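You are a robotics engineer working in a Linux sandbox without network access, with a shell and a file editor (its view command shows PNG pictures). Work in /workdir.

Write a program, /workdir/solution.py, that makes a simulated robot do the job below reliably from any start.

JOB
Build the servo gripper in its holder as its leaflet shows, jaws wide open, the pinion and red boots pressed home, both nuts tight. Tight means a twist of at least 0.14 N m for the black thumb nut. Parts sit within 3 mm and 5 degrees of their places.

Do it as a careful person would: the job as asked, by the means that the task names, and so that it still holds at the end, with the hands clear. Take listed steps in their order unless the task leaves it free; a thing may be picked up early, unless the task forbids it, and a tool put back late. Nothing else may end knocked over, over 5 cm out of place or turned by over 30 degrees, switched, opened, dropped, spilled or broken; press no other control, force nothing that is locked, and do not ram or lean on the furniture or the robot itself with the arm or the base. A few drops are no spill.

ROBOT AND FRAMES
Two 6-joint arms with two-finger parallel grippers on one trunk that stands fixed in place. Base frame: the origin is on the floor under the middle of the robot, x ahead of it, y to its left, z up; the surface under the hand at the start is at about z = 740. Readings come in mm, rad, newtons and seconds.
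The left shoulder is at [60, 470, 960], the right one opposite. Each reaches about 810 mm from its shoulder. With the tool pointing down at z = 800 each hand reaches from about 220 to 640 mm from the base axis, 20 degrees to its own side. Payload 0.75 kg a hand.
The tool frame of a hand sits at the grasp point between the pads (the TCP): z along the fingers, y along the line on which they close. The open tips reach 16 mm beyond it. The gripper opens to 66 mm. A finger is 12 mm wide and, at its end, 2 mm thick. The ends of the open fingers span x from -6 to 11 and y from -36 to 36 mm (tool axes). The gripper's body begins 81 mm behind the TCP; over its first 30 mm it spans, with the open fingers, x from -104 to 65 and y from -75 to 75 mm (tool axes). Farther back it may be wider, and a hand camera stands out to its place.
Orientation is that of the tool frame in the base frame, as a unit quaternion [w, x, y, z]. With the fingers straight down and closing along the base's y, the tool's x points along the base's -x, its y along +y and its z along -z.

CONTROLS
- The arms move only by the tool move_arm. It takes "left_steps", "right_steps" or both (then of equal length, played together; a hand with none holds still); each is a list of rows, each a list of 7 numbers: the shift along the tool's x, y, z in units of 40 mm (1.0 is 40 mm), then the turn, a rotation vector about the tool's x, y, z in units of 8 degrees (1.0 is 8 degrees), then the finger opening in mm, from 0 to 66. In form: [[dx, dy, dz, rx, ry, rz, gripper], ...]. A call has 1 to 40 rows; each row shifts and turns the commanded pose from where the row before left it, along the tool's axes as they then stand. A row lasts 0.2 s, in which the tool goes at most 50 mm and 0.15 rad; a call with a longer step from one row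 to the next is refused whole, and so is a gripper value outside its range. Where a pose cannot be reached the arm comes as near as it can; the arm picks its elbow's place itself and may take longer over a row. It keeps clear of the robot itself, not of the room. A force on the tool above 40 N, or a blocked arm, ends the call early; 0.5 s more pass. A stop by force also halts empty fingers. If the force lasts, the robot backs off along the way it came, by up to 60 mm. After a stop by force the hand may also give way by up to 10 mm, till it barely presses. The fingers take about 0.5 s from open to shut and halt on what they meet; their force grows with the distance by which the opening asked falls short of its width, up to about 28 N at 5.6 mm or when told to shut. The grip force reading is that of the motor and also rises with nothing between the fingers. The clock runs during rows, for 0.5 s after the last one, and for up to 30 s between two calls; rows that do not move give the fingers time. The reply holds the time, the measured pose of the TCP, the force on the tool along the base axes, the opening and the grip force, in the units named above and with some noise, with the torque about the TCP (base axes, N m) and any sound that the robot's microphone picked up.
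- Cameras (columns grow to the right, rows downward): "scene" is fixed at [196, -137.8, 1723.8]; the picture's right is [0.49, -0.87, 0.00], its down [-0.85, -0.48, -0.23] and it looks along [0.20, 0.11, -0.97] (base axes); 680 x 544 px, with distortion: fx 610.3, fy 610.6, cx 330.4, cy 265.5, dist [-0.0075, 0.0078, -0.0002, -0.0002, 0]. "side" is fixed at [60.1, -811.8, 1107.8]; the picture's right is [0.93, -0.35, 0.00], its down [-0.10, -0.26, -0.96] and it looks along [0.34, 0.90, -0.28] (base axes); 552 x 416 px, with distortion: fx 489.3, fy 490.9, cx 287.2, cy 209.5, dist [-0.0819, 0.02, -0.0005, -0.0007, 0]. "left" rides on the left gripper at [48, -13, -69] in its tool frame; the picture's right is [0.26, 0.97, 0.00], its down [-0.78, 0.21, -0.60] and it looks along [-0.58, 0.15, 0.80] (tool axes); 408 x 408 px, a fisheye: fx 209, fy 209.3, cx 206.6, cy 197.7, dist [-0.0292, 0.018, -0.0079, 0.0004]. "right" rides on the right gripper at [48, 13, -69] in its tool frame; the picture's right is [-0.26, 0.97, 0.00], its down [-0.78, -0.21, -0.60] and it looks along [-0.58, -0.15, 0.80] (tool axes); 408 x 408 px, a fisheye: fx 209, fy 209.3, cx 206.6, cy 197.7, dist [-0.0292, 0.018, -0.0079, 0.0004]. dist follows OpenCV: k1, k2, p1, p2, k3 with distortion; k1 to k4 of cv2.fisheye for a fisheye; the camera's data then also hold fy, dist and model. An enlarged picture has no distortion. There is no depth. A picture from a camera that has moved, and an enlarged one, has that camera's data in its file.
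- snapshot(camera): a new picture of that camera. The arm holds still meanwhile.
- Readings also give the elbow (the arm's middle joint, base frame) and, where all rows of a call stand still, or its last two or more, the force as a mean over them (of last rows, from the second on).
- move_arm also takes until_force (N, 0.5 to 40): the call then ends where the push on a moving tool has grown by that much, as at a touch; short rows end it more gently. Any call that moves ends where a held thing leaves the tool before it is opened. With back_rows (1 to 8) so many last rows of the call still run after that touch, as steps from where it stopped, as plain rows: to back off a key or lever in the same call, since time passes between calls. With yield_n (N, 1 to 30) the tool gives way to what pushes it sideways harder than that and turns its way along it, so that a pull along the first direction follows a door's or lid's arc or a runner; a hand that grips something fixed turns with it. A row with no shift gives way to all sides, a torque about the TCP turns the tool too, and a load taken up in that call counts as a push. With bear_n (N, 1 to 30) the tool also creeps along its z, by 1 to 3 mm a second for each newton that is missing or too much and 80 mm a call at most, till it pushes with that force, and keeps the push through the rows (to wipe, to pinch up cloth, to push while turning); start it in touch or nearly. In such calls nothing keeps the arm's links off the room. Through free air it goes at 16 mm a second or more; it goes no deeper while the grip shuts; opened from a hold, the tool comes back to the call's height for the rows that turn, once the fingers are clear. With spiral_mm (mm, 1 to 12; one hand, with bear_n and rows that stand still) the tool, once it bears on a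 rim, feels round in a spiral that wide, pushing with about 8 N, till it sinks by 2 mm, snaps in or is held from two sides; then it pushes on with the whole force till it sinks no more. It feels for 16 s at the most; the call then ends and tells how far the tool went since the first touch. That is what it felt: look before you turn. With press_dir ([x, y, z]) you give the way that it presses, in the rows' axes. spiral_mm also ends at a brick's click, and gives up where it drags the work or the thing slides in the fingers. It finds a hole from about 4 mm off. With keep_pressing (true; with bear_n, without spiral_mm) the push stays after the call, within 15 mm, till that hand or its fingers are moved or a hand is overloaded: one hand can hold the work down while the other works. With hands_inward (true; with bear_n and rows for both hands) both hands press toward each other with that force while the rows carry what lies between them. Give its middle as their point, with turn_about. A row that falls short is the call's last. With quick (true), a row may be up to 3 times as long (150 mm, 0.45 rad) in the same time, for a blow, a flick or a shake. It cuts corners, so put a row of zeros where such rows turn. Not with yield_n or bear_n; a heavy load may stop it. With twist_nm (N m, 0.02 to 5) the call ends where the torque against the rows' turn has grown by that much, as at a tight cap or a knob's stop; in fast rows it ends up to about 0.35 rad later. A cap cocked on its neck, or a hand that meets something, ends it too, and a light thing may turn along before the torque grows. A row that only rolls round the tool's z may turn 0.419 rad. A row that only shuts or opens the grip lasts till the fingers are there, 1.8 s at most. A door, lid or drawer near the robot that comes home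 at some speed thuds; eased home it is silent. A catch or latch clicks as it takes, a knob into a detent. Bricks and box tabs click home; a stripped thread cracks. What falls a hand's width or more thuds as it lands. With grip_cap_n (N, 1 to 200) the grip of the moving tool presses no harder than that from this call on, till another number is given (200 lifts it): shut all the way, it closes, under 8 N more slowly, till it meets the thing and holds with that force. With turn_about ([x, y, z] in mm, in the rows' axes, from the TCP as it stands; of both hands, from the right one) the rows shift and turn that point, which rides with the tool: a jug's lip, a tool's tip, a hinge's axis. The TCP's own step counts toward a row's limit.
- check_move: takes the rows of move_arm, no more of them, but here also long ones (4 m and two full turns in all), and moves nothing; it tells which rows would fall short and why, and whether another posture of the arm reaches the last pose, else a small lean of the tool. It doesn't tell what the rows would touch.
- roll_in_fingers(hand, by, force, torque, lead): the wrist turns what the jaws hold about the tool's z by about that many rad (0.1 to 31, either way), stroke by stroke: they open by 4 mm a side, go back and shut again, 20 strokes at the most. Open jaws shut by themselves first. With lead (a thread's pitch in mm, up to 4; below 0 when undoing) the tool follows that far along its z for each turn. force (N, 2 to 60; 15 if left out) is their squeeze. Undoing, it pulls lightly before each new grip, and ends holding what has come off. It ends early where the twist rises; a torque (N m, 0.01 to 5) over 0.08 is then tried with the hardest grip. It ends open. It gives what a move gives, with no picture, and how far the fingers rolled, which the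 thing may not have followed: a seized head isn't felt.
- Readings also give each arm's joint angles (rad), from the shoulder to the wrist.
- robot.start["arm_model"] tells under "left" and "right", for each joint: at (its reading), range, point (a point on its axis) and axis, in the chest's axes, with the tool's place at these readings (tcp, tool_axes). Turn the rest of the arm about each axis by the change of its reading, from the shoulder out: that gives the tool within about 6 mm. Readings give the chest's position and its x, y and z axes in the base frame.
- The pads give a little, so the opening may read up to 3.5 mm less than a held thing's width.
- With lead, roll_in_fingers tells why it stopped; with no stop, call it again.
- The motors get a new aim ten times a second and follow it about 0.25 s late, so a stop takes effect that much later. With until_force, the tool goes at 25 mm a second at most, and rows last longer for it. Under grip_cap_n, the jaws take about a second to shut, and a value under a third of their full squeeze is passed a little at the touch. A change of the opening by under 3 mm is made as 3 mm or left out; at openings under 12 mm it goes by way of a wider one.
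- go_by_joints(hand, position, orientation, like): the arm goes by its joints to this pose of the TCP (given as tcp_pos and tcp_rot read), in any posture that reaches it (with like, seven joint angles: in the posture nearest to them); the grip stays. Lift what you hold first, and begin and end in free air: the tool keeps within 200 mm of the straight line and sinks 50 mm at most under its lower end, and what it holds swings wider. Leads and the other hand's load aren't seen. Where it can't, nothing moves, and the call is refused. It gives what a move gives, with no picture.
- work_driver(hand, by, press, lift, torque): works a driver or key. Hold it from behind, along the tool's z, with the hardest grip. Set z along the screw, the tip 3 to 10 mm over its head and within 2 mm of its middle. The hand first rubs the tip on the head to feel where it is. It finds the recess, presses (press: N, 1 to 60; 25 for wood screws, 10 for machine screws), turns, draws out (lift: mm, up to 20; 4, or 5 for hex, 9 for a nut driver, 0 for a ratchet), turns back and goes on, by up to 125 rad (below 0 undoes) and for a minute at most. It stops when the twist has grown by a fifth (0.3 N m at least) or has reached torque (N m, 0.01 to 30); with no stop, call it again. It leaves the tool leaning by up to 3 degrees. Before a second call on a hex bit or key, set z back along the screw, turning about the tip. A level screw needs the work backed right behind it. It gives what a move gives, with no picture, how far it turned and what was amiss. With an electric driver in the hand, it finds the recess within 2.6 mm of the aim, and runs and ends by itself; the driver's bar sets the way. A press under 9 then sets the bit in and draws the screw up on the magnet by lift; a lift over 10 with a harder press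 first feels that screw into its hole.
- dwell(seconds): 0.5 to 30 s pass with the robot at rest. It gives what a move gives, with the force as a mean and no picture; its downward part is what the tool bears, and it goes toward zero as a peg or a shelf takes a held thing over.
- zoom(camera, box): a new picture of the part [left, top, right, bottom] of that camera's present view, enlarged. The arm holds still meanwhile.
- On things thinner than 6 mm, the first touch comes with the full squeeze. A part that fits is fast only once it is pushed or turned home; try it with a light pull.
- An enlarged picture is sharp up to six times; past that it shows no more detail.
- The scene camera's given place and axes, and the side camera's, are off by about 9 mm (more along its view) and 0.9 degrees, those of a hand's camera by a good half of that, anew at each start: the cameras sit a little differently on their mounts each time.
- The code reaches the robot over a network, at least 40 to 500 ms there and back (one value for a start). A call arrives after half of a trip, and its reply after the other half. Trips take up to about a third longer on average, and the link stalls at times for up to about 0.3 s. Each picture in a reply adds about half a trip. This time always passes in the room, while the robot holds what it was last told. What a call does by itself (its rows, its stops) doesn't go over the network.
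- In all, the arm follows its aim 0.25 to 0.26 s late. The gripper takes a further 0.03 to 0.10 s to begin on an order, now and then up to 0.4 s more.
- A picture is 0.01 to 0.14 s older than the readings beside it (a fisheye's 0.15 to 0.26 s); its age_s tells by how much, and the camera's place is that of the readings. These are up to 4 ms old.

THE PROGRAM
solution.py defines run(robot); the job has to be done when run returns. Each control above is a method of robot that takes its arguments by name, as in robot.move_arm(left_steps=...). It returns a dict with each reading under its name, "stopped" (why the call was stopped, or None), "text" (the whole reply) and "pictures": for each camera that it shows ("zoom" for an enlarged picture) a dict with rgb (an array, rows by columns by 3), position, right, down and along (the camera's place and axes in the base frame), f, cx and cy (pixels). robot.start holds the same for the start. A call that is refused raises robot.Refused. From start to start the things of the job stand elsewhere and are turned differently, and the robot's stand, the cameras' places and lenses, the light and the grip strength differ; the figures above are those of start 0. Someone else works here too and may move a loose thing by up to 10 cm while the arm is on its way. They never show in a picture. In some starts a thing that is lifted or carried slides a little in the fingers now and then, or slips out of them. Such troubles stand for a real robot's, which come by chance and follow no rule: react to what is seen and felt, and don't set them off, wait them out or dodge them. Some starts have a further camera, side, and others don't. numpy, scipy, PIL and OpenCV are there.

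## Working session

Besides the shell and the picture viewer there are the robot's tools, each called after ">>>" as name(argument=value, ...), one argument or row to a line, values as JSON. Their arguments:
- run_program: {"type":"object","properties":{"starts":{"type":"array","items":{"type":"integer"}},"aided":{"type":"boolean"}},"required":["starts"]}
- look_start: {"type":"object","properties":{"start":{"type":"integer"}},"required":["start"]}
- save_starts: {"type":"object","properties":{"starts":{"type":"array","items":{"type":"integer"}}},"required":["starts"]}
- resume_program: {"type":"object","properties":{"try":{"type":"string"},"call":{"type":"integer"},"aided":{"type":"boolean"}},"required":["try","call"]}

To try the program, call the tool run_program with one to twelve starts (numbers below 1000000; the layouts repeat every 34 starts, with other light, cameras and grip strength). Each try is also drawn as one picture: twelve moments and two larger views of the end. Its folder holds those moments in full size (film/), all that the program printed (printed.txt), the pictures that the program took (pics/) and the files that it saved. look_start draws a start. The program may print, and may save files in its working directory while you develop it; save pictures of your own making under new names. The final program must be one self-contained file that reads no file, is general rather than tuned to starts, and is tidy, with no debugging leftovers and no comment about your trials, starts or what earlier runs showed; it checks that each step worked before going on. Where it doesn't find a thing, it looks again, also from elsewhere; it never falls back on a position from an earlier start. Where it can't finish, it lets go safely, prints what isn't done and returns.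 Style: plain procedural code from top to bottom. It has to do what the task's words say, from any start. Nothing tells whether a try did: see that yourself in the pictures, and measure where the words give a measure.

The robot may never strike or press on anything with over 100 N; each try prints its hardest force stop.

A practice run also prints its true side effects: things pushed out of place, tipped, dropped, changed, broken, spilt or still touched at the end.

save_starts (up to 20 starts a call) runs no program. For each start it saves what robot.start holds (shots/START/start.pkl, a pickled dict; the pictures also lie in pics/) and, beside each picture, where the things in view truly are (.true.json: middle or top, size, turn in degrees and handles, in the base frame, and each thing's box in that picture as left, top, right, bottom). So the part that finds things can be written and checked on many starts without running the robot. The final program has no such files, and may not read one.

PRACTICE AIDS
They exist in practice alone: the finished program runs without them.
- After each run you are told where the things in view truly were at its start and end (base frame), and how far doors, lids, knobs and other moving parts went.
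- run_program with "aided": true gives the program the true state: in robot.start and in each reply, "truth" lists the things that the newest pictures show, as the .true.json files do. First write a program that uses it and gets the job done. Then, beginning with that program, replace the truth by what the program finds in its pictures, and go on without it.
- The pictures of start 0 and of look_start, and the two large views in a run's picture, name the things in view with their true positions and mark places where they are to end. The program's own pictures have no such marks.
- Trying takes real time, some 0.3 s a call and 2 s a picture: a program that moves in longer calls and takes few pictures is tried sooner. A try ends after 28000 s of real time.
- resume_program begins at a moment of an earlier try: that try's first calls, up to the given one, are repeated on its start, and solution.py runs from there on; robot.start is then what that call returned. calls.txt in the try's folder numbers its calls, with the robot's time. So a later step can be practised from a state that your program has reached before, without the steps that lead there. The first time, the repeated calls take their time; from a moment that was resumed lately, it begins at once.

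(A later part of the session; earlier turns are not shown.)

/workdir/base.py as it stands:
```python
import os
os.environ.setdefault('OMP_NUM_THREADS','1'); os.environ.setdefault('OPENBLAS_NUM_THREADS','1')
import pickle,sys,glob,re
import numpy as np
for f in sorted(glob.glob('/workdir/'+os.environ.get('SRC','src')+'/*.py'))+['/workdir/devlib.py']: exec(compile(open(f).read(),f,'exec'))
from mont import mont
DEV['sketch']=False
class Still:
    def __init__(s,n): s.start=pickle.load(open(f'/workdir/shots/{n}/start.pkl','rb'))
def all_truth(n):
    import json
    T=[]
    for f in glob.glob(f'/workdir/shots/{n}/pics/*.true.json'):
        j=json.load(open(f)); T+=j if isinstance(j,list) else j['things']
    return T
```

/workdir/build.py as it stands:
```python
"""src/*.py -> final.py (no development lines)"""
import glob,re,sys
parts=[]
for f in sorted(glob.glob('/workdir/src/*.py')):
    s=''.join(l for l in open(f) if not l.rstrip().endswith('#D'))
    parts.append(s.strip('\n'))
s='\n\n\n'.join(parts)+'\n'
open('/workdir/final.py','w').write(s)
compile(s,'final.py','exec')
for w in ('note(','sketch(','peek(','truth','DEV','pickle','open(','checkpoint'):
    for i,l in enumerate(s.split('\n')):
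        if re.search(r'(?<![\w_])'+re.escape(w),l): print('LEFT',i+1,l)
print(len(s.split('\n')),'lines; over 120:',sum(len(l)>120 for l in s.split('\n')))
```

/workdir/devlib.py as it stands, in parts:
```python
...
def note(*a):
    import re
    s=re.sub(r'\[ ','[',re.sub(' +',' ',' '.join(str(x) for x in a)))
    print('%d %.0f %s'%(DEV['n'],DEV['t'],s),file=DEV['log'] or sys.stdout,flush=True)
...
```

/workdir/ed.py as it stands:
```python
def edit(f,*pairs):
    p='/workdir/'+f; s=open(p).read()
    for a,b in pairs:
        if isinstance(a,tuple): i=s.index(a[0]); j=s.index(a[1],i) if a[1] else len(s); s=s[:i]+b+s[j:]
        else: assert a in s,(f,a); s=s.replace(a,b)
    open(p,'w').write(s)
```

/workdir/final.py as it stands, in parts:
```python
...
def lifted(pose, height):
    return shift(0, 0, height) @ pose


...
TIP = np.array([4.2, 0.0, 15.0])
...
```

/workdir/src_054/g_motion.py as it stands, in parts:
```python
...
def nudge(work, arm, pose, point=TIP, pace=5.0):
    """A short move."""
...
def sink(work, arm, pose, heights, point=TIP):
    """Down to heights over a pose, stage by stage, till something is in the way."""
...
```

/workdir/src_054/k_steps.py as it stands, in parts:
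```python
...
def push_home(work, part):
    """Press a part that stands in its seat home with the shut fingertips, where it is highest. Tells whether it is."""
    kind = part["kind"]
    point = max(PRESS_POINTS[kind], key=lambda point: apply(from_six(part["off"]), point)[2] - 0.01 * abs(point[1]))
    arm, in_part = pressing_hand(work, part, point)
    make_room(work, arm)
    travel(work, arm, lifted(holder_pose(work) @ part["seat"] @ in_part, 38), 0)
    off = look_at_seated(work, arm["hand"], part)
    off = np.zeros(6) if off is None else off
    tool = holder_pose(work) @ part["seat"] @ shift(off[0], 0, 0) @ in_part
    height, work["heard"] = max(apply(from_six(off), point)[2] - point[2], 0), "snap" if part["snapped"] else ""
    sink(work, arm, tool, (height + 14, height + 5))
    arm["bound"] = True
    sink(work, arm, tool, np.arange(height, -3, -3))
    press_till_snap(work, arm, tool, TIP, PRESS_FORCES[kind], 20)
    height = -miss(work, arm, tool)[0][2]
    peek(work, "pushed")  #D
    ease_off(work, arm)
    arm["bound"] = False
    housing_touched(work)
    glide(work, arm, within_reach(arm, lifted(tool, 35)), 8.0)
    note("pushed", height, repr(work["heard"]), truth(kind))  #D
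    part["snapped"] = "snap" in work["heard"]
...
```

```bash
cd /workdir; sed -n 175,320p src/k_steps.py; awk '$1>=1800' runs/053_start461/log.txt | grep -E "on the post|pressed|pushed|heard|built boot|slid|peck" | cut -c1-200;  for r in 053_start462 053_start469; do awk '$1>=600' runs/$r/log.txt | grep -E "on the post|pressed|pushed|heard|built boot" | cut -c1-200; done
```

```text
    kind, point = arm["holds"]["kind"], arm["in hand"][:3, 3]
    pose = over_seat(work, arm, shift(*offset, 0) @ seat, ENTRY[kind])
    take_aim(work, arm, pose, point, *FITS[kind])
    arm["bound"] = True
    for depth in (3.5, 6.0) if kind == "nut" else (3.5, 6.0, None):
        if depth:
            swing_by(work, arm, miss(work, arm, pose, point)[0][2] - depth, point)
        else:
            rub(work, arm, pose, point, FITS[kind][1])
        note("peck", offset, depth, six(from_six(seat_miss(work, arm, lifted(seat, ENTRY[kind])))), arm["force"].round())  #D
        if miss(work, arm, pose, point)[0][2] > ENTERED[kind]:
            return True
    return kind == "nut"


def feel_distance(work, arm, seat):
    """The camera judges poorly how far off a held nut is. Its known height as it rests on the stud tells better."""
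    height = seat_miss(work, arm, seat)[2]
    sight = middle_of("nut", arm["in hand"]) - true_mount(work, arm)[:3, 3]
    felt = sight * (np.clip(height, *NUT_ON_STUD) - height) / (true_tool(work, arm)[2, :3] @ sight)
    if np.linalg.norm(felt) < 4:
        arm["felt"], arm["in hand"] = arm["felt"] + felt, shift(felt) @ arm["in hand"]
    note("felt", felt.round(1), "height %.1f" % height)  #D


def slide_down(work, arm, seat):
    """Lower a part that has gone in for as far as it slides. Gives its height over the seat."""
    kind, point = arm["holds"]["kind"], arm["in hand"][:3, 3]
    height, stalls = seat_miss(work, arm, seat)[2], 0
    while height > 0.3 and stalls < 3:
        before = height
        nudge(work, arm, over_seat(work, arm, seat, max(height - 6, -3.5)), point)
        height = seat_miss(work, arm, seat)[2]
        note("slid", six(from_six(seat_miss(work, arm, seat))), arm["force"].round())  #D
        if before - height < 1.5 and height < (6 if kind == "boot" else 2.5):
            break
        if before - height < 1.5:
            rub(work, arm, over_seat(work, arm, seat, 0), point, FITS[kind][1], 4.0)
            height, stalls = seat_miss(work, arm, seat)[2], stalls + 1
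            note("rubbed", six(from_six(seat_miss(work, arm, seat))), arm["force"].round())  #D
    return height


def draw_out(work, arm, seat):
    """Lift the held part clear of its seat again."""
    kind, point = arm["holds"]["kind"], arm["in hand"][:3, 3]
    ease_off(work, arm)
    height = seat_miss(work, arm, seat)[2]
    pose = over_seat(work, arm, seat, height) if stands_upright(work, arm, seat) else true_tool(work, arm)
    for up in np.arange(6, ENTRY[kind] - height, 6):
        nudge(work, arm, lifted(pose, up), point)
    swing_by(work, arm, ENTRY[kind] + 5 - seat_miss(work, arm, seat)[2], point)
    arm["bound"] = False


def lower_in(work, arm, seat):
    """Get the held part into its seat. Tells whether it went down far enough."""
    kind = arm["holds"]["kind"]
    for offset in OFFSETS:
        sink(work, arm, over_seat(work, arm, seat, ENTRY[kind]), (5,), arm["in hand"][:3, 3])
        entered = peck(work, arm, seat, offset)
        housing_touched(work)
        peek(work, "peck")  #D
        if entered:
            look_again(work, arm, seat, 0.6, 1.5)
            entered = stands_upright(work, arm, seat)
        if entered and kind == "nut":
            feel_distance(work, arm, seat)
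            entered = np.hypot(*seat_miss(work, arm, seat)[:2]) < 1.4
            note("on the stud", entered, six(from_six(seat_miss(work, arm, seat))), truth("nut"))  #D
        elif entered:
            entered = slide_down(work, arm, seat) < STANDS_HIGH[kind]
        if entered and kind == "boot":
            look_again(work, arm, seat, 0.6, 1.5)
            entered = is_seated(kind, seat_miss(work, arm, seat))
            note("on the post", entered, six(from_six(seat_miss(work, arm, seat))), truth("boot"))  #D
        if entered:
            return True
        draw_out(work, arm, seat)
        if not look_again(work, arm, seat, 1.0, 3):
            break
    return False


def press_till_snap(work, arm, home, point, forces, least):
    """Press harder and harder till a snap has been heard, and with so many newtons at least.

    It ends early where the point sinks past its place at the tool's home pose, and so has nothing under it.
    """
    for newtons in forces:
        if newtons > least and "snap" in work["heard"] or miss(work, arm, home, point)[0][2] > 7:
            break
        if press_down(work, arm, newtons, point):
            break
        note("pressed", newtons, apply(inverse(holder_pose(work)) @ true_tool(work, arm), point).round(1), arm["force"], repr(work["heard"]))  #D


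def push_outward(work, arm, tool, seat):
    """Slide the jaw that the fingers hold against its end stop. The tool's pose is that for a jaw at JAW_OPEN."""
    for beyond in (1.5, 3.5):
        nudge(work, arm, shift(holder_pose(work)[:3, 0] * np.sign(seat[0, 3]) * beyond) @ tool)
        note("opened out", apply(inverse(holder_pose(work)), -miss(work, arm, tool)[0] + holder_pose(work)[:3, 3]).round(1), arm["force"].round())  #D


def wide_open(seat):
    """The seat of a rack or a boot with its jaw wide open."""
    return shift(np.sign(seat[0, 3]) * JAW_OPEN - seat[0, 3], 0, 0) @ seat


def build_in(work, arm, seat):
    """Put the held part into its seat and let go of it. If it does not go in, the hand keeps it."""
    part = arm["holds"]
    kind, seat = part["kind"], bring_over(work, arm, seat)
    work["heard"] = ""
    if seat is None or not lower_in(work, arm, seat @ shift(-1.2 * (kind == "rack"), 0, 0)):
        return
    if kind in ("pinion", "boot"):
        forces = (8, 12, 16) if kind == "pinion" else (7,)
        press_till_snap(work, arm, over_seat(work, arm, seat, 0), arm["in hand"][:3, 3], forces, 16)
        ease_off(work, arm)
    if kind in ("rack", "boot"):
        seat = wide_open(seat)
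        push_outward(work, arm, over_seat(work, arm, seat, seat_miss(work, arm, seat)[2] - 1), seat)
    if kind == "nut":
        start_thread(work, arm, seat)
    let_go(work, arm, max(arm["width"], arm["grasp"]["width"] - 1))
    part.update(state="built", seat=seat, pose=holder_pose(work) @ seat, snapped="snap" in work["heard"])
    peek(work, "let go")  #D
    part["off"] = confirm_seated(work, arm, part)
    part["home"] = lies_flat(part["off"]) if kind == "plate" else part["snapped"] and kind == "pinion"
    if not is_seated(kind, part["off"]):
        lose(part)


def pressing_hand(work, part, point):
    """The arm that best presses on a point of a built part, and its tool's pose in the part's frame."""
    pose = holder_pose(work) @ part["seat"]
    own, bodies = (SHAPES[part["kind"]], lifted(pose, -2)), obstacles(work, but=part)
    grasps = grasps_in(shift(point), [(0, 0, 0, heading, 0, 0) for heading in range(0, 360, 20)], np.arange(0, 51, 10))
    choices = [(posture_cost(arm, pose @ grasp["pose"]) + 3 * grasp["cost"], arm, grasp["pose"])
               for arm in work["arms"].values() for grasp in grasps]
    choices.sort(key=lambda choice: choice[0])
    return min(choices[:40], key=lambda choice: choice[0] + crowding_cost(work, bodies, own, pose @ choice[2], 0))[1:]


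def push_home(work, part):
1855 2605 peck (0, 0) 3.5 [-0.4 -0.1 -3.6 -0.8 -0.4 0.2] [-10. 4. 4.]
1856 2606 peck (0, 0) 6.0 [-0.4 0.1 -3.8 -0.7 -0.3 0.2] [-2. -0. 4.]
1857 2611 peck (0, 0) None [-1.6 -1.5 -13.7 -1.6 0.1 0.5] [-10. 4. 4.]
1861 2614 slid [0.2 1. 7. 0.3 -1. 0.7] [0. 0. 4.]
1863 2620 slid [0.9 -0.6 0.5 0.8 -1.3 0.5] [0. -0. 5.]
1865 2620 on the post True [0.6 -0.5 1.2 0.5 -1.7 0.8] [([584.0, 35.0, 833.0], 91.0, 5, [820.0, 846.0]), ([585.0, -45.0, 833.0], -89.0, 0, [821.0, 845.0])]
1866 2623 pressed 7 [-38.3 -0.3 78.9] [-7.6 2.9 11.5] ''
1876 2632 built boot left found 0.70 n 134 [0.5 0.2 1.4 -0.1 0.7 0.4]
1880 2638 built boot left found 0.74 n 156 [0.5 0.5 0.9 -0.4 -0.2 0.3]
1885 2646 TEXT heard: snap
1885 2646 pressed 10 [-40.9 0.9 105.5] [11. -9. 17.8] 'snap'
1886 2647 pressed 15 [-43.6 1. 105.1] [-11.4 10.3 19.3] 'snap'
1887 2649 pressed 20 [-46.1 0.9 104.4] [-4.6 3.6 26.7] 'snap'
1890 2652 pushed -1.2722215863387873 'snap' [([585.0, 35.0, 831.0], 91.0, 0, [819.0, 843.0]), ([585.0, -43.0, 833.0], -90.0, 0, [821.0, 845.0])]
1893 2657 built boot scene found 0.66 n 157 [0.3 0.4 0.3 -0.2 -0.2 0.5]
1895 2657 built boot scene found 0.70 n 157 [-1.9 0.2 0.7 0.2 -0.1 -0.3]
1898 2667 built boot right found 0.68 n 136 [0.1 -0.1 1.3 0.3 0. -0.4]
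1915 2692 built boot scene found 0.68 n 157 [1.8 -0. 0.4 0.2 -0.1 0.2]
1917 2692 built boot scene found 0.67 n 157 [-0.2 0.4 0.2 -0.2 -0.2 0.4]
759 1384 on the post True [1.2 0.2 0.2 1.1 -0. 1. ] [([485.0, -93.0, 833.0], 91.0, 2, [820.0, 845.0]), ([578.0, 7.0, 749.0], -160.0, 90, [740.0, 759.0])]
760 1387 pressed 7 [38.1 0.3 78.1] [2.2 -1.4 10.8] ''
770 1396 built boot left found 0.81 n 153 [-0.5 -0.3 -0.6 -0.1 0.2 -0.3]
775 1412 built boot right found 0.65 n 105 [-0.1 0.3 3.9 -0.1 -0.8 -0.2]
781 1422 pressed 10 [38. -1. 104.2] [-8.5 -7.9 12.8] ''
782 1423 TEXT heard: snap
782 1423 pressed 15 [38. -0.6 103.8] [-5.3 -4.8 18.3] 'snap'
783 1425 pressed 20 [38.2 -1.1 103.7] [-9.9 -9.8 22.7] 'snap'
786 1429 pushed -0.46687032874046963 'snap' [([486.0, -95.0, 831.0], 90.0, 0, [819.0, 843.0]), ([578.0, 7.0, 749.0], -160.0, 90, [740.0, 759.0])]
789 1435 built boot scene found 0.70 n 146 [-0.3 0.3 -0. 0.2 0.1 0. ]
859 1544 on the post True [1. 1.2 2.2 -0.7 -0.2 -0.1] [([486.0, -94.0, 831.0], 90.0, 0, [819.0, 843.0]), ([486.0, -17.0, 833.0], 90.0, 4, [820.0, 845.0])]
860 1546 pressed 7 [-37.8 1.7 80.2] [-0.6 1.1 11. ] ''
870 1557 built boot left found 0.68 n 135 [1.6 0.1 1.4 -0.2 -0.1 0.5]
874 1569 built boot right found 0.81 n 90 [2.6 -0.2 3.7 2.1 -3.3 -0.1]
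880 1578 TEXT heard: snap
880 1578 pressed 10 [-41.6 -1.3 104.3] [-8.5 -6.2 12.9] 'snap'
881 1580 pressed 15 [-41.4 -1.6 104.2] [-7.3 -4.3 16.8] 'snap'
882 1581 pressed 20 [-41.3 -2. 104. ] [7.4 7.1 25.8] 'snap'
885 1585 pushed -0.977177546404846 'snap' [([485.0, -94.0, 831.0], 90.0, 0, [819.0, 843.0]), ([485.0, -15.0, 831.0], 90.0, 0, [819.0, 843.0])]
888 1590 built boot scene found 0.74 n 159 [0.4 0.3 -0.4 -0.3 -0.2 0.2]
890 1590 built boot scene found 0.72 n 157 [-0.1 0.1 -0.2 0.3 -0.1 -0. ]
892 1590 built boot scene found 0.74 n 159 [0. 0.4 -0.5 -0.3 -0.2 0.2]
821 1455 on the post True [-1. -0.5 0.9 0.1 1.1 -0.1] [([485.0, 6.0, 832.0], -90.0, 1, [820.0, 845.0]), ([474.0, -92.0, 749.0], 111.0, 90, [740.0, 759.0])]
822 1458 pressed 7 [38.4 0. 79.2] [-6.7 -3.8 11.1] ''
832 1467 built boot right found 0.76 n 125 [-1.6 -0.6 0.8 0. 0.1 -0.5]
836 1479 built boot left found 0.74 n 89 [-1.8 -0.7 1. 0.6 0.9 -0.7]
841 1487 TEXT heard: snap
841 1487 pressed 10 [36.5 1.8 105.2] [3.1 -3.5 16.6] 'snap'
842 1488 pressed 15 [36.4 1.8 105.1] [2. -1.9 22.5] 'snap'
843 1490 pressed 20 [36.3 1.7 104.8] [7.2 -7.2 28.5] 'snap'
846 1493 pushed -0.13580279906091164 'snap' [([485.0, 7.0, 831.0], -90.0, 0, [819.0, 843.0]), ([474.0, -92.0, 749.0], 111.0, 90, [740.0, 759.0])]
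849 1498 built boot scene found 0.73 n 159 [-2.2 0. -0.3 0.3 0.3 0.2]
852 1505 built boot left found 0.85 n 94 [-1.7 0.2 0.3 1.3 3.6 -0. ]
867 1527 built boot scene found 0.74 n 159 [2.6 -0.1 -0.4 0.3 0.3 -0.7]
940 1642 on the post True [0.8 1.7 1.3 -0.4 -0.6 0.4] [([485.0, 6.0, 831.0], -91.0, 0, [819.0, 843.0]), ([487.0, 77.0, 833.0], 90.0, 1, [820.0, 845.0])]
941 1645 pressed 7 [-32.5 1.6 79.5] [-8.5 3.5 11.4] ''
951 1654 built boot left found 0.74 n 135 [1. -0.1 0.9 -0.1 0.3 -0.7]
955 1660 built boot left found 0.70 n 99 [0.7 -0.6 1.3 -0.9 0.2 -0.6]
960 1669 pressed 10 [-41.3 0.3 104.4] [-1.9 2.3 13.3] ''
961 1670 TEXT heard: snap
961 1670 pressed 15 [-43. 0.4 103.4] [-4.7 3.5 19.6] 'snap'
962 1672 pressed 20 [-44.8 0.7 103. ] [1.3 -0.4 26.5] 'snap'
965 1676 pushed -1.218654278966369 'snap' [([485.0, 7.0, 831.0], -90.0, 0, [819.0, 843.0]), ([486.0, 85.0, 831.0], 89.0, 0, [819.0, 843.0])]
968 1680 built boot scene found 0.70 n 177 [-0.3 -0.1 0.4 -0.4 -0.2 -0.6]
970 1680 built boot scene found 0.73 n 159 [-0. -0.2 -0.5 0.4 0.2 -0.2]
973 1688 built boot left found 0.87 n 94 [-1.6 -0.7 0.5 -0.1 3.4 -0.6]
990 1712 built boot scene found 0.68 n 136 [3.8 0.2 -0.5 0.4 -0. -0.4]
992 1712 built boot scene found 0.70 n 177 [-0.3 -0.1 0.4 -0.5 -0.2 -0.7]
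```

```bash
cd /workdir; ls runs/054_start485; grep -n -i "snap" runs/054_start485/calls.txt | cut -c1-250 | head; tail -3 runs/054_start485/calls.txt | cut -c1-300; ls runs/054_start485/film; ls runs/053_start461/dbg | grep -i -E "^17[6-9]|^18[89]" | tr '\n' ' '
```

```text
calls.txt
film
film.png
pics
printed.txt
solution.py
865 1437.5 s zoom
866 1438.3 s zoom
867 1438.9 s zoom
00_0s.png
01_47s.png
02_98s.png
03_163s.png
04_235s.png
05_343s.png
06_495s.png
07_689s.png
08_896s.png
09_1108s.png
10_1297s.png
11_1439s.png
1760_224_in_hand.jpg 1761_225_refine.jpg 1765_226_in_hand.jpg 1766_227_refine.jpg 1775_228_peek_let_go.jpg 1776_229_refine.jpg 1777_230_built.jpg 1780_231_refine.jpg 1781_232_built.jpg 1789_233_peek_pushed.jpg 1793_234_refine.jpg 1794_235_built.jpg 1796_236_refine.jpg 1797_237_refine.jpg 1798_238_built.jpg 1880_265_built.jpg 1888_266_peek_pushed.jpg 1892_267_refine.jpg 1893_268_built.jpg 1894_269_refine.jpg 1895_270_built.jpg 1897_271_refine.jpg 1898_272_built.jpg 
```

```bash
cd /workdir; cat t101.py | head -30; python3 t101.py 053_start461 1781 1791 boot 2>&1 | cut -c1-330; grep -h -B1 "pushed .* 'snap'" runs/05[0-3]*/log.txt | grep -c pushed;  for f in runs/05[0-3]*/log.txt runs/049*/log.txt; do awk -v f=$f '/on the post True/{b=1} b&&/TEXT heard: snap/{n=$1; getline; if ($1!=n) print f, n, "snap before a press call"; b=0}' $f; done
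```

```text
import pickle,sys,numpy as np
np.set_printoptions(precision=2,suppress=True,linewidth=200)
C=pickle.load(open(f'runs/{sys.argv[1]}/rec.pkl','rb'))
for i,(n,kw,r) in enumerate(C):
    if int(sys.argv[2])<=i<=int(sys.argv[3]):
        if n!='move_arm': print(i,n,kw); continue
        h='left' if 'left_steps' in kw else 'right'
        rows=np.array(kw[h+'_steps'])
        print(i,h,len(rows),'sum shift',(rows[:,:3].sum(0)*40),'turn',rows[:,3:6].sum(0)*8,'grip',rows[-1,6],{k:v for k,v in kw.items() if 'steps' not in k})
        print('    t',r['time'],'pos',r[h+'_tcp_pos'],'F',r[h+'_wrist_force'],'T',r[h+'_torque'],'open',r[h+'_opening'],'q',r[h+'_joint angles'],r['stopped'],r.get('heard'))
        print('    ',[(t['name'][:8],t['centre'],t['yaw'],t['tilt']) for t in r.get('truth',[]) if any(k in t['name'] for k in sys.argv[4:])])
1781 zoom {'camera': 'right', 'box': [149, 60, 240, 149]}
1782 right 5 sum shift [26.07  0.19 37.38] turn [-0.04  3.45  0.78] grip 0.0 {}
    t 2495.6 pos [581.9, -47.2, 879.1] F [-17.2, -15.3, -1.7] T [0.14, -0.25, 0.03] open 0.0 q [0.7, 0.941, 0.0, 0.747, -0.079, 0.953, 0.243] None None
     [('finger b', [570.0, -104.0, 749.0], -153.0, 90), ('finger b', [585.0, -45.0, 833.0], -90.0, 0)]
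1783 right 3 sum shift [ 5.45 -0.45  9.07] turn [ 0.1   0.6  -0.61] grip 0.0 {}
    t 2497.0 pos [581.9, -45.4, 871.9] F [-1.2, -0.8, 3.4] T [-0.2, 0.18, -0.02] open 0.0 q [0.7, 0.955, 0.0, 0.744, -0.072, 0.944, 0.234] None None
     [('finger b', [570.0, -104.0, 749.0], -153.0, 90), ('finger b', [585.0, -45.0, 833.0], -90.0, 0)]
1784 right 2 sum shift [ 4.61 -2.31  6.8 ] turn [0.64 0.58 0.03] grip 0.0 {}
    t 2498.1 pos [582.7, -46.3, 865.6] F [-7.2, -4.7, 5.1] T [0.09, 0.0, 0.03] open 0.0 q [0.7, 0.965, 0.0, 0.745, -0.08, 0.937, 0.236] None snap
     [('finger b', [570.0, -104.0, 749.0], -153.0, 90), ('finger b', [586.0, -45.0, 833.0], -90.0, 0)]
1785 right 2 sum shift [ 2.32 -0.34  2.13] turn [ 0.09  0.43 -0.07] grip 0.0 {}
    t 2499.3 pos [582.6, -46.0, 865.4] F [4.4, 4.7, 6.0] T [-0.2, 0.15, -0.06] open 0.0 q [0.703, 0.967, 0.0, 0.74, -0.087, 0.941, 0.244] None None
     [('finger b', [570.0, -104.0, 749.0], -153.0, 90), ('finger b', [586.0, -45.0, 833.0], -90.0, 0)]
1786 right 3 sum shift [16.91 -2.04 16.26] turn [0.61 2.69 0.03] grip 0.0 {}
    t 2500.7 pos [581.9, -46.1, 864.6] F [-9.2, -7.6, 13.3] T [0.12, -0.29, 0.0] open 0.0 q [0.703, 0.969, 0.0, 0.737, -0.087, 0.948, 0.241] None None
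     [('finger b', [570.0, -104.0, 749.0], -153.0, 90), ('finger b', [585.0, -45.0, 832.0], -90.0, 1)]
1787 right 3 sum shift [10.91 -0.96  9.98] turn [ 0.35  1.95 -0.23] grip 0.0 {}
    t 2502.1 pos [582.3, -46.1, 864.4] F [7.9, 7.7, 21.9] T [-0.02, 0.09, -0.01] open 0.0 q [0.703, 0.969, 0.0, 0.738, -0.087, 0.944, 0.241] None None
     [('finger b', [570.0, -104.0, 749.0], -153.0, 90), ('finger b', [585.0, -46.0, 832.0], -90.0, 1)]
1788 right 3 sum shift [ 9.72 -1.33 10.07] turn [ 0.27  1.56 -0.04] grip 0.0 {}
    t 2503.4 pos [581.8, -46.4, 864.2] F [7.3, 6.0, 27.9] T [-0.14, 0.12, 0.02] open 0.0 q [0.705, 0.969, 0.0, 0.738, -0.094, 0.948, 0.244] None None
     [('finger b', [570.0, -104.0, 749.0], -153.0, 90), ('finger b', [585.0, -46.0, 832.0], -90.0, 1)]
1789 zoom {'camera': 'side', 'box': [313, 218, 381, 286]}
1790 right 2 sum shift [-44.12   4.67 -49.56] turn [-1.   -7.47  0.13] grip 0.0 {}
    t 2505.0 pos [582.6, -45.8, 865.6] F [3.6, 4.2, 0.9] T [-0.1, 0.23, -0.05] open 0.0 q [0.705, 0.976, 0.0, 0.721, -0.096, 0.96, 0.241] None None
     [('finger b', [570.0, -104.0, 749.0], -153.0, 90), ('finger b', [585.0, -45.0, 833.0], -90.0, 0)]
1791 right 6 sum shift [-20.54  -0.32 -37.85] turn [-1.28 -2.88  0.48] grip 0.0 {}
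    t 2507.0 pos [581.8, -48.6, 896.8] F [20.2, 17.6, -0.8] T [-0.11, 0.08, -0.03] open 0.0 q [0.698, 0.904, 0.0, 0.764, -0.08, 0.951, 0.234] None None
     [('finger b', [570.0, -104.0, 749.0], -153.0, 90), ('finger b', [585.0, -45.0, 833.0], -90.0, 0)]
90
```

```bash
cd /workdir; python3 mont.py v/a.png 3 500 runs/053_start461/dbg/1775_228_peek_let_go.jpg runs/053_start461/dbg/1789_233_peek_pushed.jpg runs/053_start461/dbg/1888_266_peek_pushed.jpg runs/053_start461/dbg/1898_272_built.jpg runs/053_start461/dbg/1895_270_built.jpg runs/054_start485/film/11_1439s.png; grep -n '"boot"' src/c_models.py | head; sed -n '/^def rack_shape/,/^def /p' src/c_models.py | head -5; grep -n -i -A8 "boot" src/c_models.py | head -60
```

```text
98:          "boot": boot_shape()}
def rack_shape():
    """The origin is under the post's middle; the bar runs along -x with its teeth toward -y."""
    pieces = [block(-6, 6, -8, 8, 0, 48.8), block(-56, 6, 12, 20, 0, 7.6), block(-6, 6, 8, 12, 2.5, 7.6)]
    return make_shape(pieces, [outline(rectangle(-4.8, 4.8, -6.8, 6.8), 50)])

80:def boot_shape():
81-    x, y = 9.25, 11.25
82-    mouth, seam = outline(rectangle(1.7 - x, x - 1.7, 1.7 - y, y - 1.7), 0), outline(rectangle(-x, x, -y, y), 20.8)
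83-    return make_shape([block(-x, x, -y, y, 0, 23.7)], [mouth, seam])
84-
85-
86-def finger_shape(side):
87-    """One finger of the shut gripper, in the tool frame."""
88-    mirror = np.array([1, side, 1])
--
98:          "boot": boot_shape()}
99-FINGERS = {side: finger_shape(side) for side in SIDES}
100-
101-
102-def surface_points(corners, gap):
103-    """Points on a convex solid, its corners and edges first, so that each spot on it has one within the gap."""
104-    weights = np.array([(a, b, 30 - a - b) for a in range(31) for b in range(31 - a)]) / 30
105-    triangles, points = corners[ConvexHull(corners).simplices], list(corners)
106-    for shares in (weights[weights.min(axis=1) == 0], weights):
```

View /workdir/v/a.png

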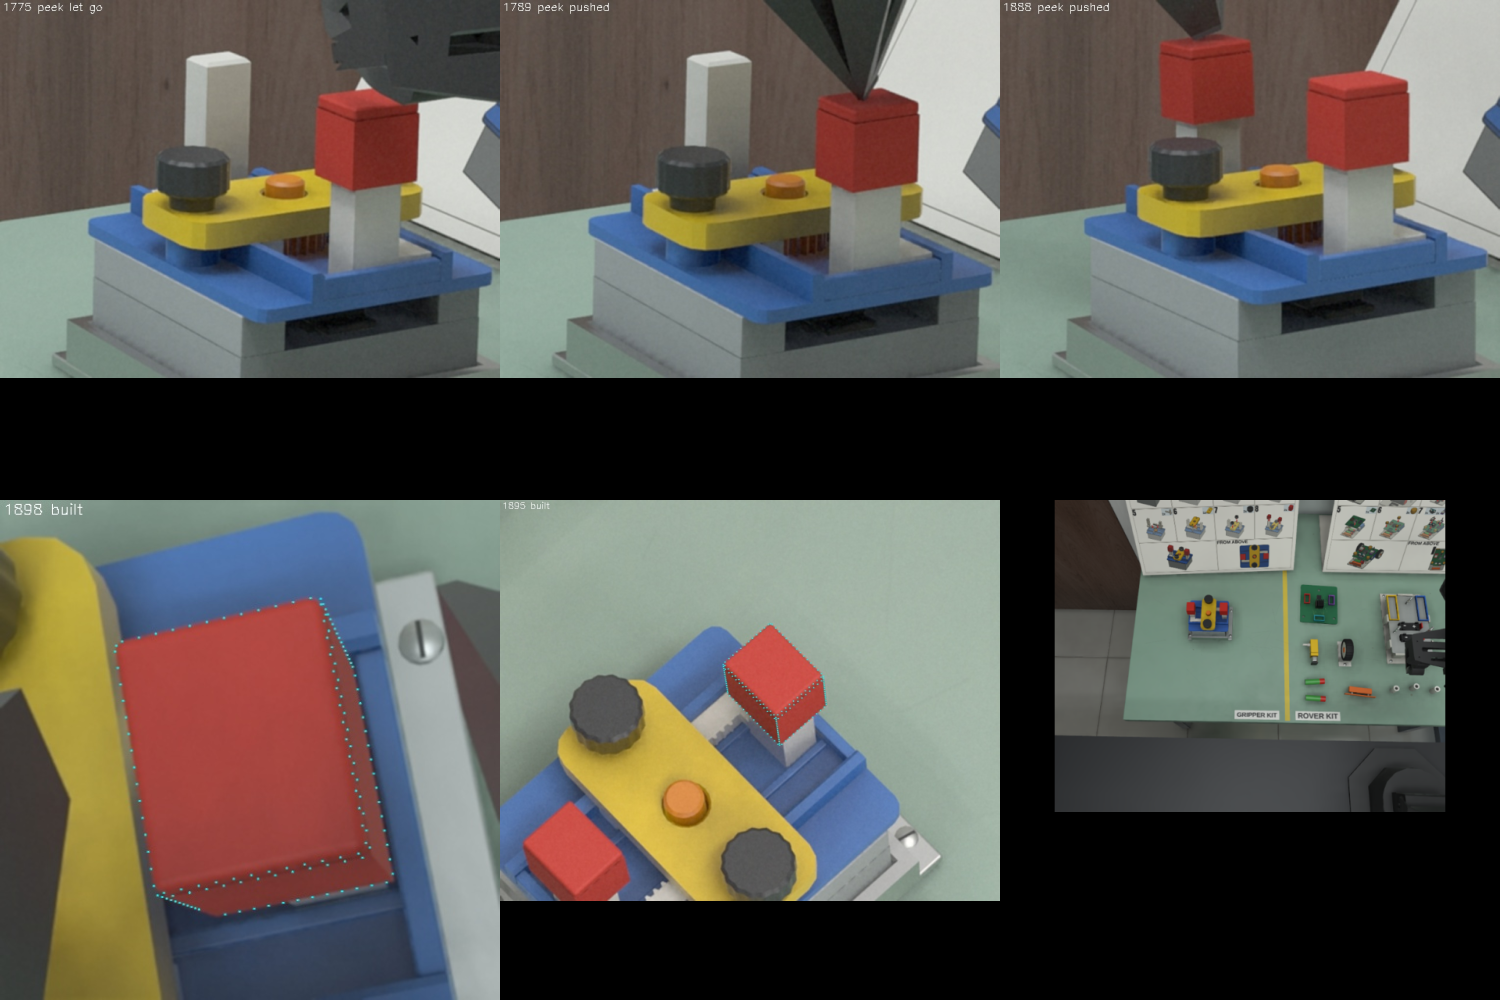

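```bash
cd /workdir; sed -n '/^def miss/,/^def posture_cost/p' src/g_motion.py | head -220; grep -n "^def " src/g_motion.py src/e_arm.py
```

```text
def miss(work, arm, pose, point=None):
    """How far the point (by default between the fingertips) and the tool's turn are from the pose."""
    tool, point = true_tool(work, arm), TIP if point is None else point
    return apply(pose, point) - apply(tool, point), to_six(pose @ inverse(tool))[3:]


def sparing_step(arm, slopes, wanted):
    """The joint step for a small motion. A joint that moves lands a little off, so any that can be spared stays put."""
    choices = []
    for moving in itertools.product((0, 1), repeat=6):
        free = slopes * moving
        step = np.linalg.solve(free.T @ free + 900 * np.eye(6), free.T @ wanted)
        scatter = LANDING_SCATTER * np.where(step * arm["slack"] > 0, 1.0, 1.5) * np.linalg.norm(free, axis=0)
        choices.append((np.sum((slopes @ step - wanted) ** 2) + np.sum(scatter ** 2), step))
    return min(choices, key=lambda choice: choice[0])[1]


def nudge(work, arm, pose, point=TIP, pace=5.0):
    """A short move."""
    joints, scale = true_joints(work, arm), 1 / np.array([0.4, 0.4, 1.0, 0.7 * DEG, 0.7 * DEG, 0.4 * DEG])
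    offset, angle = miss(work, arm, pose, point)
    step = sparing_step(arm, point_slopes(arm, joints, point) * scale[:, None], np.concatenate([offset, angle]) * scale)
    if np.abs(step).max() > 0.06:
        return glide(work, arm, pose, pace)
    count = int(np.linalg.norm(offset) / pace) + 1
    return follow(work, arm, [joints + step * (row + 1) / count for row in range(count)])


def take_aim(work, arm, pose, point, mm, radius):
    """Hover where a stroke of the shoulder alone leads to the pose, true to so many mm within the radius."""
    scale = np.array([1 / mm, 1 / mm, 0, 0.25 / mm / DEG, 0.25 / mm / DEG, radius / mm])
    for attempt in range(12):
        joints = true_joints(work, arm)
        slopes, wanted = point_slopes(arm, joints, point), np.concatenate(miss(work, arm, pose, point))
        swing = slopes[:, 1] / slopes[2, 1]
        left_over = (wanted - swing * wanted[2]) * scale
        note(" aim", (wanted - swing * wanted[2])[:2].round(2), (wanted[3:] / DEG).round(1), "h %.1f" % -wanted[2])  #D
        if np.linalg.norm(left_over) < 1.2 + 0.12 * attempt and 1 < -wanted[2] < 8:
            return
        step = sparing_step(arm, (slopes - np.outer(swing, slopes[2])) * scale[:, None], left_over)
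        height = slopes[2] @ step - wanted[2]
        if not 2 < height < 7:
            step[1] = (4 - height) / slopes[2, 1]
        follow(work, arm, [joints + step])


def swing_by(work, arm, height, point):
    """Up or down by the shoulder alone, which keeps the tool on one arc."""
    joints, count = true_joints(work, arm), int(abs(height) / 3) + 1
    step = np.eye(6)[1] * height / point_slopes(arm, joints, point)[2, 1]
    return follow(work, arm, [joints + step * (row + 1) / count for row in range(count)])


def rub(work, arm, pose, point, radius, newtons=3.0):
    """Bear down lightly and circle in on the pose. The shoulder only presses; the other joints steer."""
    joints, steers = true_joints(work, arm), np.array([1, 0, 1, 1, 1, 1])
    scale = np.array([1, 1, 3, 30, 30, 10 + radius])
    slopes = point_slopes(arm, joints, point) * steers * scale[:, None]
    offset, angle = miss(work, arm, pose, point)
    path = [arm["joints"]]
    for row in range(24):
        circling = 2.2 * (1 - row / 23) * np.array([np.cos(1.1 * row), np.sin(1.1 * row)])
        wanted = np.array([*(offset[:2] + circling), 0, 0, 0, angle[2]]) * scale
        path.append(arm["joints"] + np.linalg.solve(slopes.T @ slopes + 300 * np.eye(6), slopes.T @ wanted))
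    leads = np.where(steers, leads_for(arm, np.array(path)), FRICTION_BAND) + pressing_lead(arm, newtons, point)
    return send(work, arm, path[1:] + leads, arm["grip"])


def sink(work, arm, pose, heights, point=TIP):
    """Down to heights over a pose, stage by stage, till something is in the way."""
    for height in heights:
        stopped = nudge(work, arm, lifted(pose, height), point)
        note("sink", height, miss(work, arm, lifted(pose, height), point)[0].round(1), arm["force"].round())  #D
        if stopped or arm["force"][2] > 9:
            break


def settle(work, arm, pose, heights):
    """Like sink, and on till the fingertips are at the pose. Tells whether they got there."""
    sink(work, arm, pose, heights)
    for _ in range(3):
        offset = miss(work, arm, pose)[0]
        if arm["force"][2] > 9 or np.abs(offset).max() < 1.6:
            break
        nudge(work, arm, pose)
        note("settle", miss(work, arm, pose)[0].round(1), arm["force"].round())  #D
    return arm["force"][2] <= 9 and np.abs(miss(work, arm, pose)[0]).max() < 3


def set_grip(work, arm, opening, rows=1, **options):
    send(work, arm, [arm["joints"] + arm["slack"]] * rows, opening, **options)
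    return arm["opening"]


def press_down(work, arm, newtons, point):
    """Press straight down where the hand is."""
    arm["bound"] = True
    lead = pressing_lead(arm, newtons, point)
    start, end = arm["joints"] + arm["slack"], arm["joints"] + lead + np.sign(lead) * FRICTION_BAND * [0, 1, 0, 0, 0, 0]
    return send(work, arm, [(start + end) / 2, end, end], arm["grip"])


def ease_off(work, arm):
    """Take back whatever push the hand has, without moving it."""
    send(work, arm, [arm["joints"] + arm["slack"] * share for share in (0.5, 0)], arm["grip"])


def lowest_point(arm, pose):
    points = [HAND_CORNERS, finger_points(arm["opening"])]
    if arm["holds"]:
        points.append(apply(arm["in hand"], SHAPES[arm["holds"]["kind"]]["corners"]))
    return (np.vstack(points) @ pose[2, :3]).min() + pose[2, 3]


def travel_height(work):
    tops = [apply(pose, shape["corners"])[:, 2].max() for shape, pose in built_bodies(work)]
    return table_height(work) + max(tops) + 18


def at_travel_height(work, arm, pose):
    return within_reach(arm, lifted(pose, max(0.0, travel_height(work) - lowest_point(arm, pose))))


def rise(work, arm):
    """Straight up till hand and load clear everything on the table."""
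    for _ in range(3):
        start = true_tool(work, arm)
        if lowest_point(arm, start) > travel_height(work) - 7:
            break
        glide(work, arm, at_travel_height(work, arm, start), 18.0)


def travel(work, arm, pose, opening=None):
    """Up, over by the joints, and down to the pose."""
    rise(work, arm)
    first, last = at_travel_height(work, arm, true_tool(work, arm)), at_travel_height(work, arm, pose)
    begin, end = reachable_joints(arm, first), reachable_joints(arm, last)
    loosen(work, arm, end)
    begin[5] += 2 * np.pi * np.round((true_joints(work, arm)[5] - begin[5]) / (2 * np.pi))

    def over(share):
        joints = begin + share * (end - begin)
        raised_joints = reachable_joints(arm, at_travel_height(work, arm, tool_pose(arm, joints)))
        return joints + wrap(raised_joints - joints)

    legs = [paced(arm, over, 38.0)]
    if np.linalg.norm(last[:3, 3] - pose[:3, 3]) > 1:
        legs.append(straight(arm, last, pose, 18.0))
    stopped = follow(work, arm, np.vstack([*legs, legs[-1][-1]]), opening)
    if stopped or np.linalg.norm(miss(work, arm, pose)[0]) > 12:  #D
        note("TRAVEL SHORT", stopped, miss(work, arm, pose))  #D
    return stopped


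def tool_along(heading, lean, flipped=False):
    """The tool pointing down, leaning toward the heading; flipped, its camera is on the upper side."""
    return turn_z(heading) @ turn_y(np.pi - lean) @ turn_z(np.pi * flipped)


def park(work, arm):
    """Out of the way of the other arm and of the scene camera."""
    place = arm["shoulder"] + [235, 0, 70]
    pose = shift(place) @ tool_along(0, 0)
    if np.linalg.norm(true_tool(work, arm)[:3, 3] - place) > 40:
        travel(work, arm, pose, None if arm["holds"] else WIDE_OPEN)


def make_room(work, arm=None):
    """Park every arm but the given one."""
    for other in work["arms"].values():
        if other is not arm:
            park(work, other)


src/g_motion.py:19:def point_slopes(arm, joints, point):
src/g_motion.py:26:def pressing_lead(arm, newtons, point=TIP):
src/g_motion.py:31:def send(work, arm, commands, openings, **options):
src/g_motion.py:64:def leads_for(arm, path):
src/g_motion.py:74:def follow(work, arm, path, opening=None):
src/g_motion.py:86:def paced(arm, joints_at, pace, least=1):
src/g_motion.py:102:def within_reach(arm, pose, reach=SAFE_REACH):
src/g_motion.py:109:def reachable_joints(arm, pose):
src/g_motion.py:113:def straight(arm, start, end, pace):
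src/g_motion.py:117:def glide(work, arm, pose, pace, opening=None):
src/g_motion.py:122:def miss(work, arm, pose, point=None):
src/g_motion.py:128:def sparing_step(arm, slopes, wanted):
src/g_motion.py:139:def nudge(work, arm, pose, point=TIP, pace=5.0):
src/g_motion.py:150:def take_aim(work, arm, pose, point, mm, radius):
src/g_motion.py:168:def swing_by(work, arm, height, point):
src/g_motion.py:175:def rub(work, arm, pose, point, radius, newtons=3.0):
src/g_motion.py:190:def sink(work, arm, pose, heights, point=TIP):
src/g_motion.py:199:def settle(work, arm, pose, heights):
src/g_motion.py:211:def set_grip(work, arm, opening, rows=1, **options):
src/g_motion.py:216:def press_down(work, arm, newtons, point):
src/g_motion.py:224:def ease_off(work, arm):
src/g_motion.py:229:def lowest_point(arm, pose):
src/g_motion.py:236:def travel_height(work):
src/g_motion.py:241:def at_travel_height(work, arm, pose):
src/g_motion.py:245:def rise(work, arm):
src/g_motion.py:254:def travel(work, arm, pose, opening=None):
src/g_motion.py:276:def tool_along(heading, lean, flipped=False):
src/g_motion.py:281:def park(work, arm):
src/g_motion.py:289:def make_room(work, arm=None):
src/e_arm.py:9:def about_z(angle):
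src/e_arm.py:14:def about_y(angle):
src/e_arm.py:19:def arm_frames(arm, joints):
src/e_arm.py:34:def tool_pose(arm, joints):
src/e_arm.py:38:def jacobian(arm, joints):
src/e_arm.py:44:def wrist_of(arm, pose):
src/e_arm.py:49:def joints_for(arm, pose):
```

```bash
cd /workdir; for f in runs/05[0-3]*/log.txt runs/04[4-9]*/log.txt; do awk -v f=$f '/TEXT heard: snap/{n=$1; getline; if ($3!="pressed") {print f, n, $3,$4,$5,$6,$7,$8,$9,$10; w=1}} w&&/ pushed /{print "    ", $0; w=0}' $f; done | cut -c1-220; grep -h "STEP pinion" runs/04[4-9]_*/log.txt runs/05*/log.txt | grep -oE "\], -?[0-9.]+, [0-9]+, \[78[0-9].0, 81[0-9].0\]" | awk '{print $3,$4,$5}' | sort | uniq -c; grep -h "heard" runs/05[0-3]*/log.txt | awk '{$1="";$2="";print}' | sort | uniq -c;  awk '$1>=1781 && $1<=1786' runs/053_start461/log.txt | cut -c1-150; grep -h -A12 "on the post True" runs/053_start462/log.txt >/dev/null; awk '$1>=775 && $1<=782' runs/053_start462/log.txt | cut -c1-150
```

```text
runs/053_start461/log.txt 1784 sink 0.3464945717649037 [-1.2 -1.2 -2. ] [-7. -5.
     1791 2507 pushed 1.072467479113243 'snap' [([570.0, -104.0, 749.0], -153.0, 90, [740.0, 759.0]), ([585.0, -45.0, 833.0], -90.0, 0, [821.0, 845.0])]
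     70 0, [785.0, 810.0]
    136   TEXT heard: snap
1781 2492 built boot right found 0.69 n 157 [0.7 -0.5 0.3 0.7 0.2 0.1]
1782 2496 sink 14.346494571764904 [-0.5 -0.3 -1.6] [-17. -15. -2.]
1783 2497 sink 5.346494571764904 [-0.4 -2.1 -3.3] [-1. -1. 3.]
1784 2498 TEXT heard: snap
1784 2498 sink 0.3464945717649037 [-1.2 -1.2 -2. ] [-7. -5. 5.]
1785 2499 sink -2.6535054282350963 [-1.2 -1.4 -4.9] [4. 5. 6.]
1786 2501 pressed 10 [39.1 0.4 107.2] [-9.2 -7.6 13.3] 'snap'
775 1412 built boot right found 0.65 n 105 [-0.1 0.3 3.9 -0.1 -0.8 -0.2]
776 1416 sink 17.932904679362206 [-1. 1.5 0.2] [-11. -12. -0.]
777 1417 sink 8.932904679362206 [-0.3 -2.1 -0.7] [-8. -7. 2.]
778 1418 sink 3.9329046793622062 [-0.1 -1.4 1.5] [-12. -10. 0.]
779 1419 sink 0.9329046793622062 [0. -0.9 -0.8] [-12. -10. 1.]
780 1420 sink -2.0670953206377938 [0. -1. -3.7] [-1. -0. 4.]
781 1422 pressed 10 [38. -1. 104.2] [-8.5 -7.9 12.8] ''
782 1423 TEXT heard: snap
782 1423 pressed 15 [38. -0.6 103.8] [-5.3 -4.8 18.3] 'snap'
```

```bash
cd /workdir; cat > e1.py <<'E'
from ed import edit
edit('src/g_motion.py',('def sink(work, arm, pose, heights, point=TIP):','def sink(work, arm, pose, heights, point=TIP, pace=5.0):'),
 ('stopped = nudge(work, arm, lifted(pose, height), point)\n        note("sink"','stopped = nudge(work, arm, lifted(pose, height), point, pace)\n        note("sink"'))
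edit('src/k_steps.py',('''    """Press a part that stands in its seat home with the shut fingertips, where it is highest. Tells whether it is."""
''','''    """Press a part that stands in its seat home with the shut fingertips, where it is highest. Tells whether it is.

    They come down slowly, since a tap can make a push fit catch before it is all the way down.
    """
'''),
('''    sink(work, arm, tool, (height + 14, height + 5))
    arm["bound"] = True
    sink(work, arm, tool, np.arange(height, -3, -3))
''','''    sink(work, arm, tool, (height + 14,))
    sink(work, arm, tool, (height + 5,), pace=2.0)
    arm["bound"] = True
    sink(work, arm, tool, np.arange(height, -3, -3), pace=0.8)
'''))
E
PYTHONPATH=. python3 e1.py; sed -n 31,84p src/g_motion.py; cat dev_solution.py | head -30
```

```text
def send(work, arm, commands, openings, **options):
    """Play joint commands, one to a row. Gives why it stopped, or None.

    Rows are relative, so the arm's slack (how far its command leads it) is kept count of.
    Unless the hand is bound by what it touches, the slack lies within the friction band.
    """
    before = arm["joints"]
    poses = [tool_pose(arm, joints) for joints in [before + arm["slack"], *commands]]
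    rows = []
    for start, end, opening in zip(poses, poses[1:], np.broadcast_to(openings, len(commands))):
        step = to_six(inverse(start) @ end)
        count = int(max(np.linalg.norm(step[:3]) / 48, np.linalg.norm(step[3:]) / 0.14)) + 1
        stages = [between(start, end, share) for share in np.linspace(0, 1, count + 1)]
        rows += [[*map(float, to_six(inverse(a) @ b) / ROW_UNITS), float(np.clip(opening, 0, WIDE_OPEN))]
                 for a, b in zip(stages, stages[1:])]
    for first in range(0, len(rows), 40):
        reply = work["robot"].move_arm(**{arm["hand"] + "_steps": rows[first:first + 40]}, **options)
        for each in work["arms"].values():
            take_readings(each, reply)
        work["heard"] += reply.get("heard") or ""
        if reply["stopped"]:
            break
    arm["grip"], arm["slack"] = rows[-1][6], commands[-1] - arm["joints"]
    if reply["stopped"]:
        arm["slack"] = pressing_lead(arm, max(arm["force"][2], 0))
    if arm["force"][2] < 9 and not arm["bound"]:
        arm["slack"] = np.clip(arm["slack"], -FRICTION_BAND, FRICTION_BAND)
    if arm["holds"] and arm["grip"] == 0:
        if arm["opening"] < arm["width"] / 2 or "left the tool" in (reply["stopped"] or ""):
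            raise Slipped
    return reply["stopped"]


def leads_for(arm, path):
    """For each step of a path in joint angles, the lead that overcomes the friction."""
    lead, leads = np.clip(arm["slack"], -RESTING_LEAD, RESTING_LEAD), []
    for row in range(1, len(path)):
        ahead = path[min(row + 1, len(path) - 1)] - path[row - 1]
        lead = np.where(np.abs(ahead) > 0.0003, np.sign(ahead) * FRICTION_BAND, lead)
        leads.append(lead)
    return np.array(leads)


def follow(work, arm, path, opening=None):
    """Go through true joint angles, one to a row."""
    path = np.vstack([arm["joints"], np.array(path) - joint_errors(work, arm)])
    leads = leads_for(arm, path)
    stopped = send(work, arm, path[1:] + leads, arm["grip"] if opening is None else opening)
    if not stopped and arm["force"][2] < 6.5 and not arm["bound"]:
        went_far = np.abs(path[-1] - path[0]).max() > 0.25
        trust = np.clip(np.abs(arm["joints"] - path[0]) / 0.012, 0, 0.6) + 0.4 * went_far
        arm["slack"] += trust * (leads[-1] - arm["slack"])
    return stopped

import sys; sys.path.insert(0,'/workdir')
from base import *
import base
def run(robot):
    DEV['sketch']=True
    dev_run(robot,base.run)
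```

```bash
cd /workdir; python3 build.py && python3 lint.py; cp dev_solution.py solution.py; python3 -c "import base; print(base.sink.__defaults__)"
```

```text
2889 lines; over 120: 0
unused top []
(array([ 4.2,  0. , 15. ]), 5.0)
```

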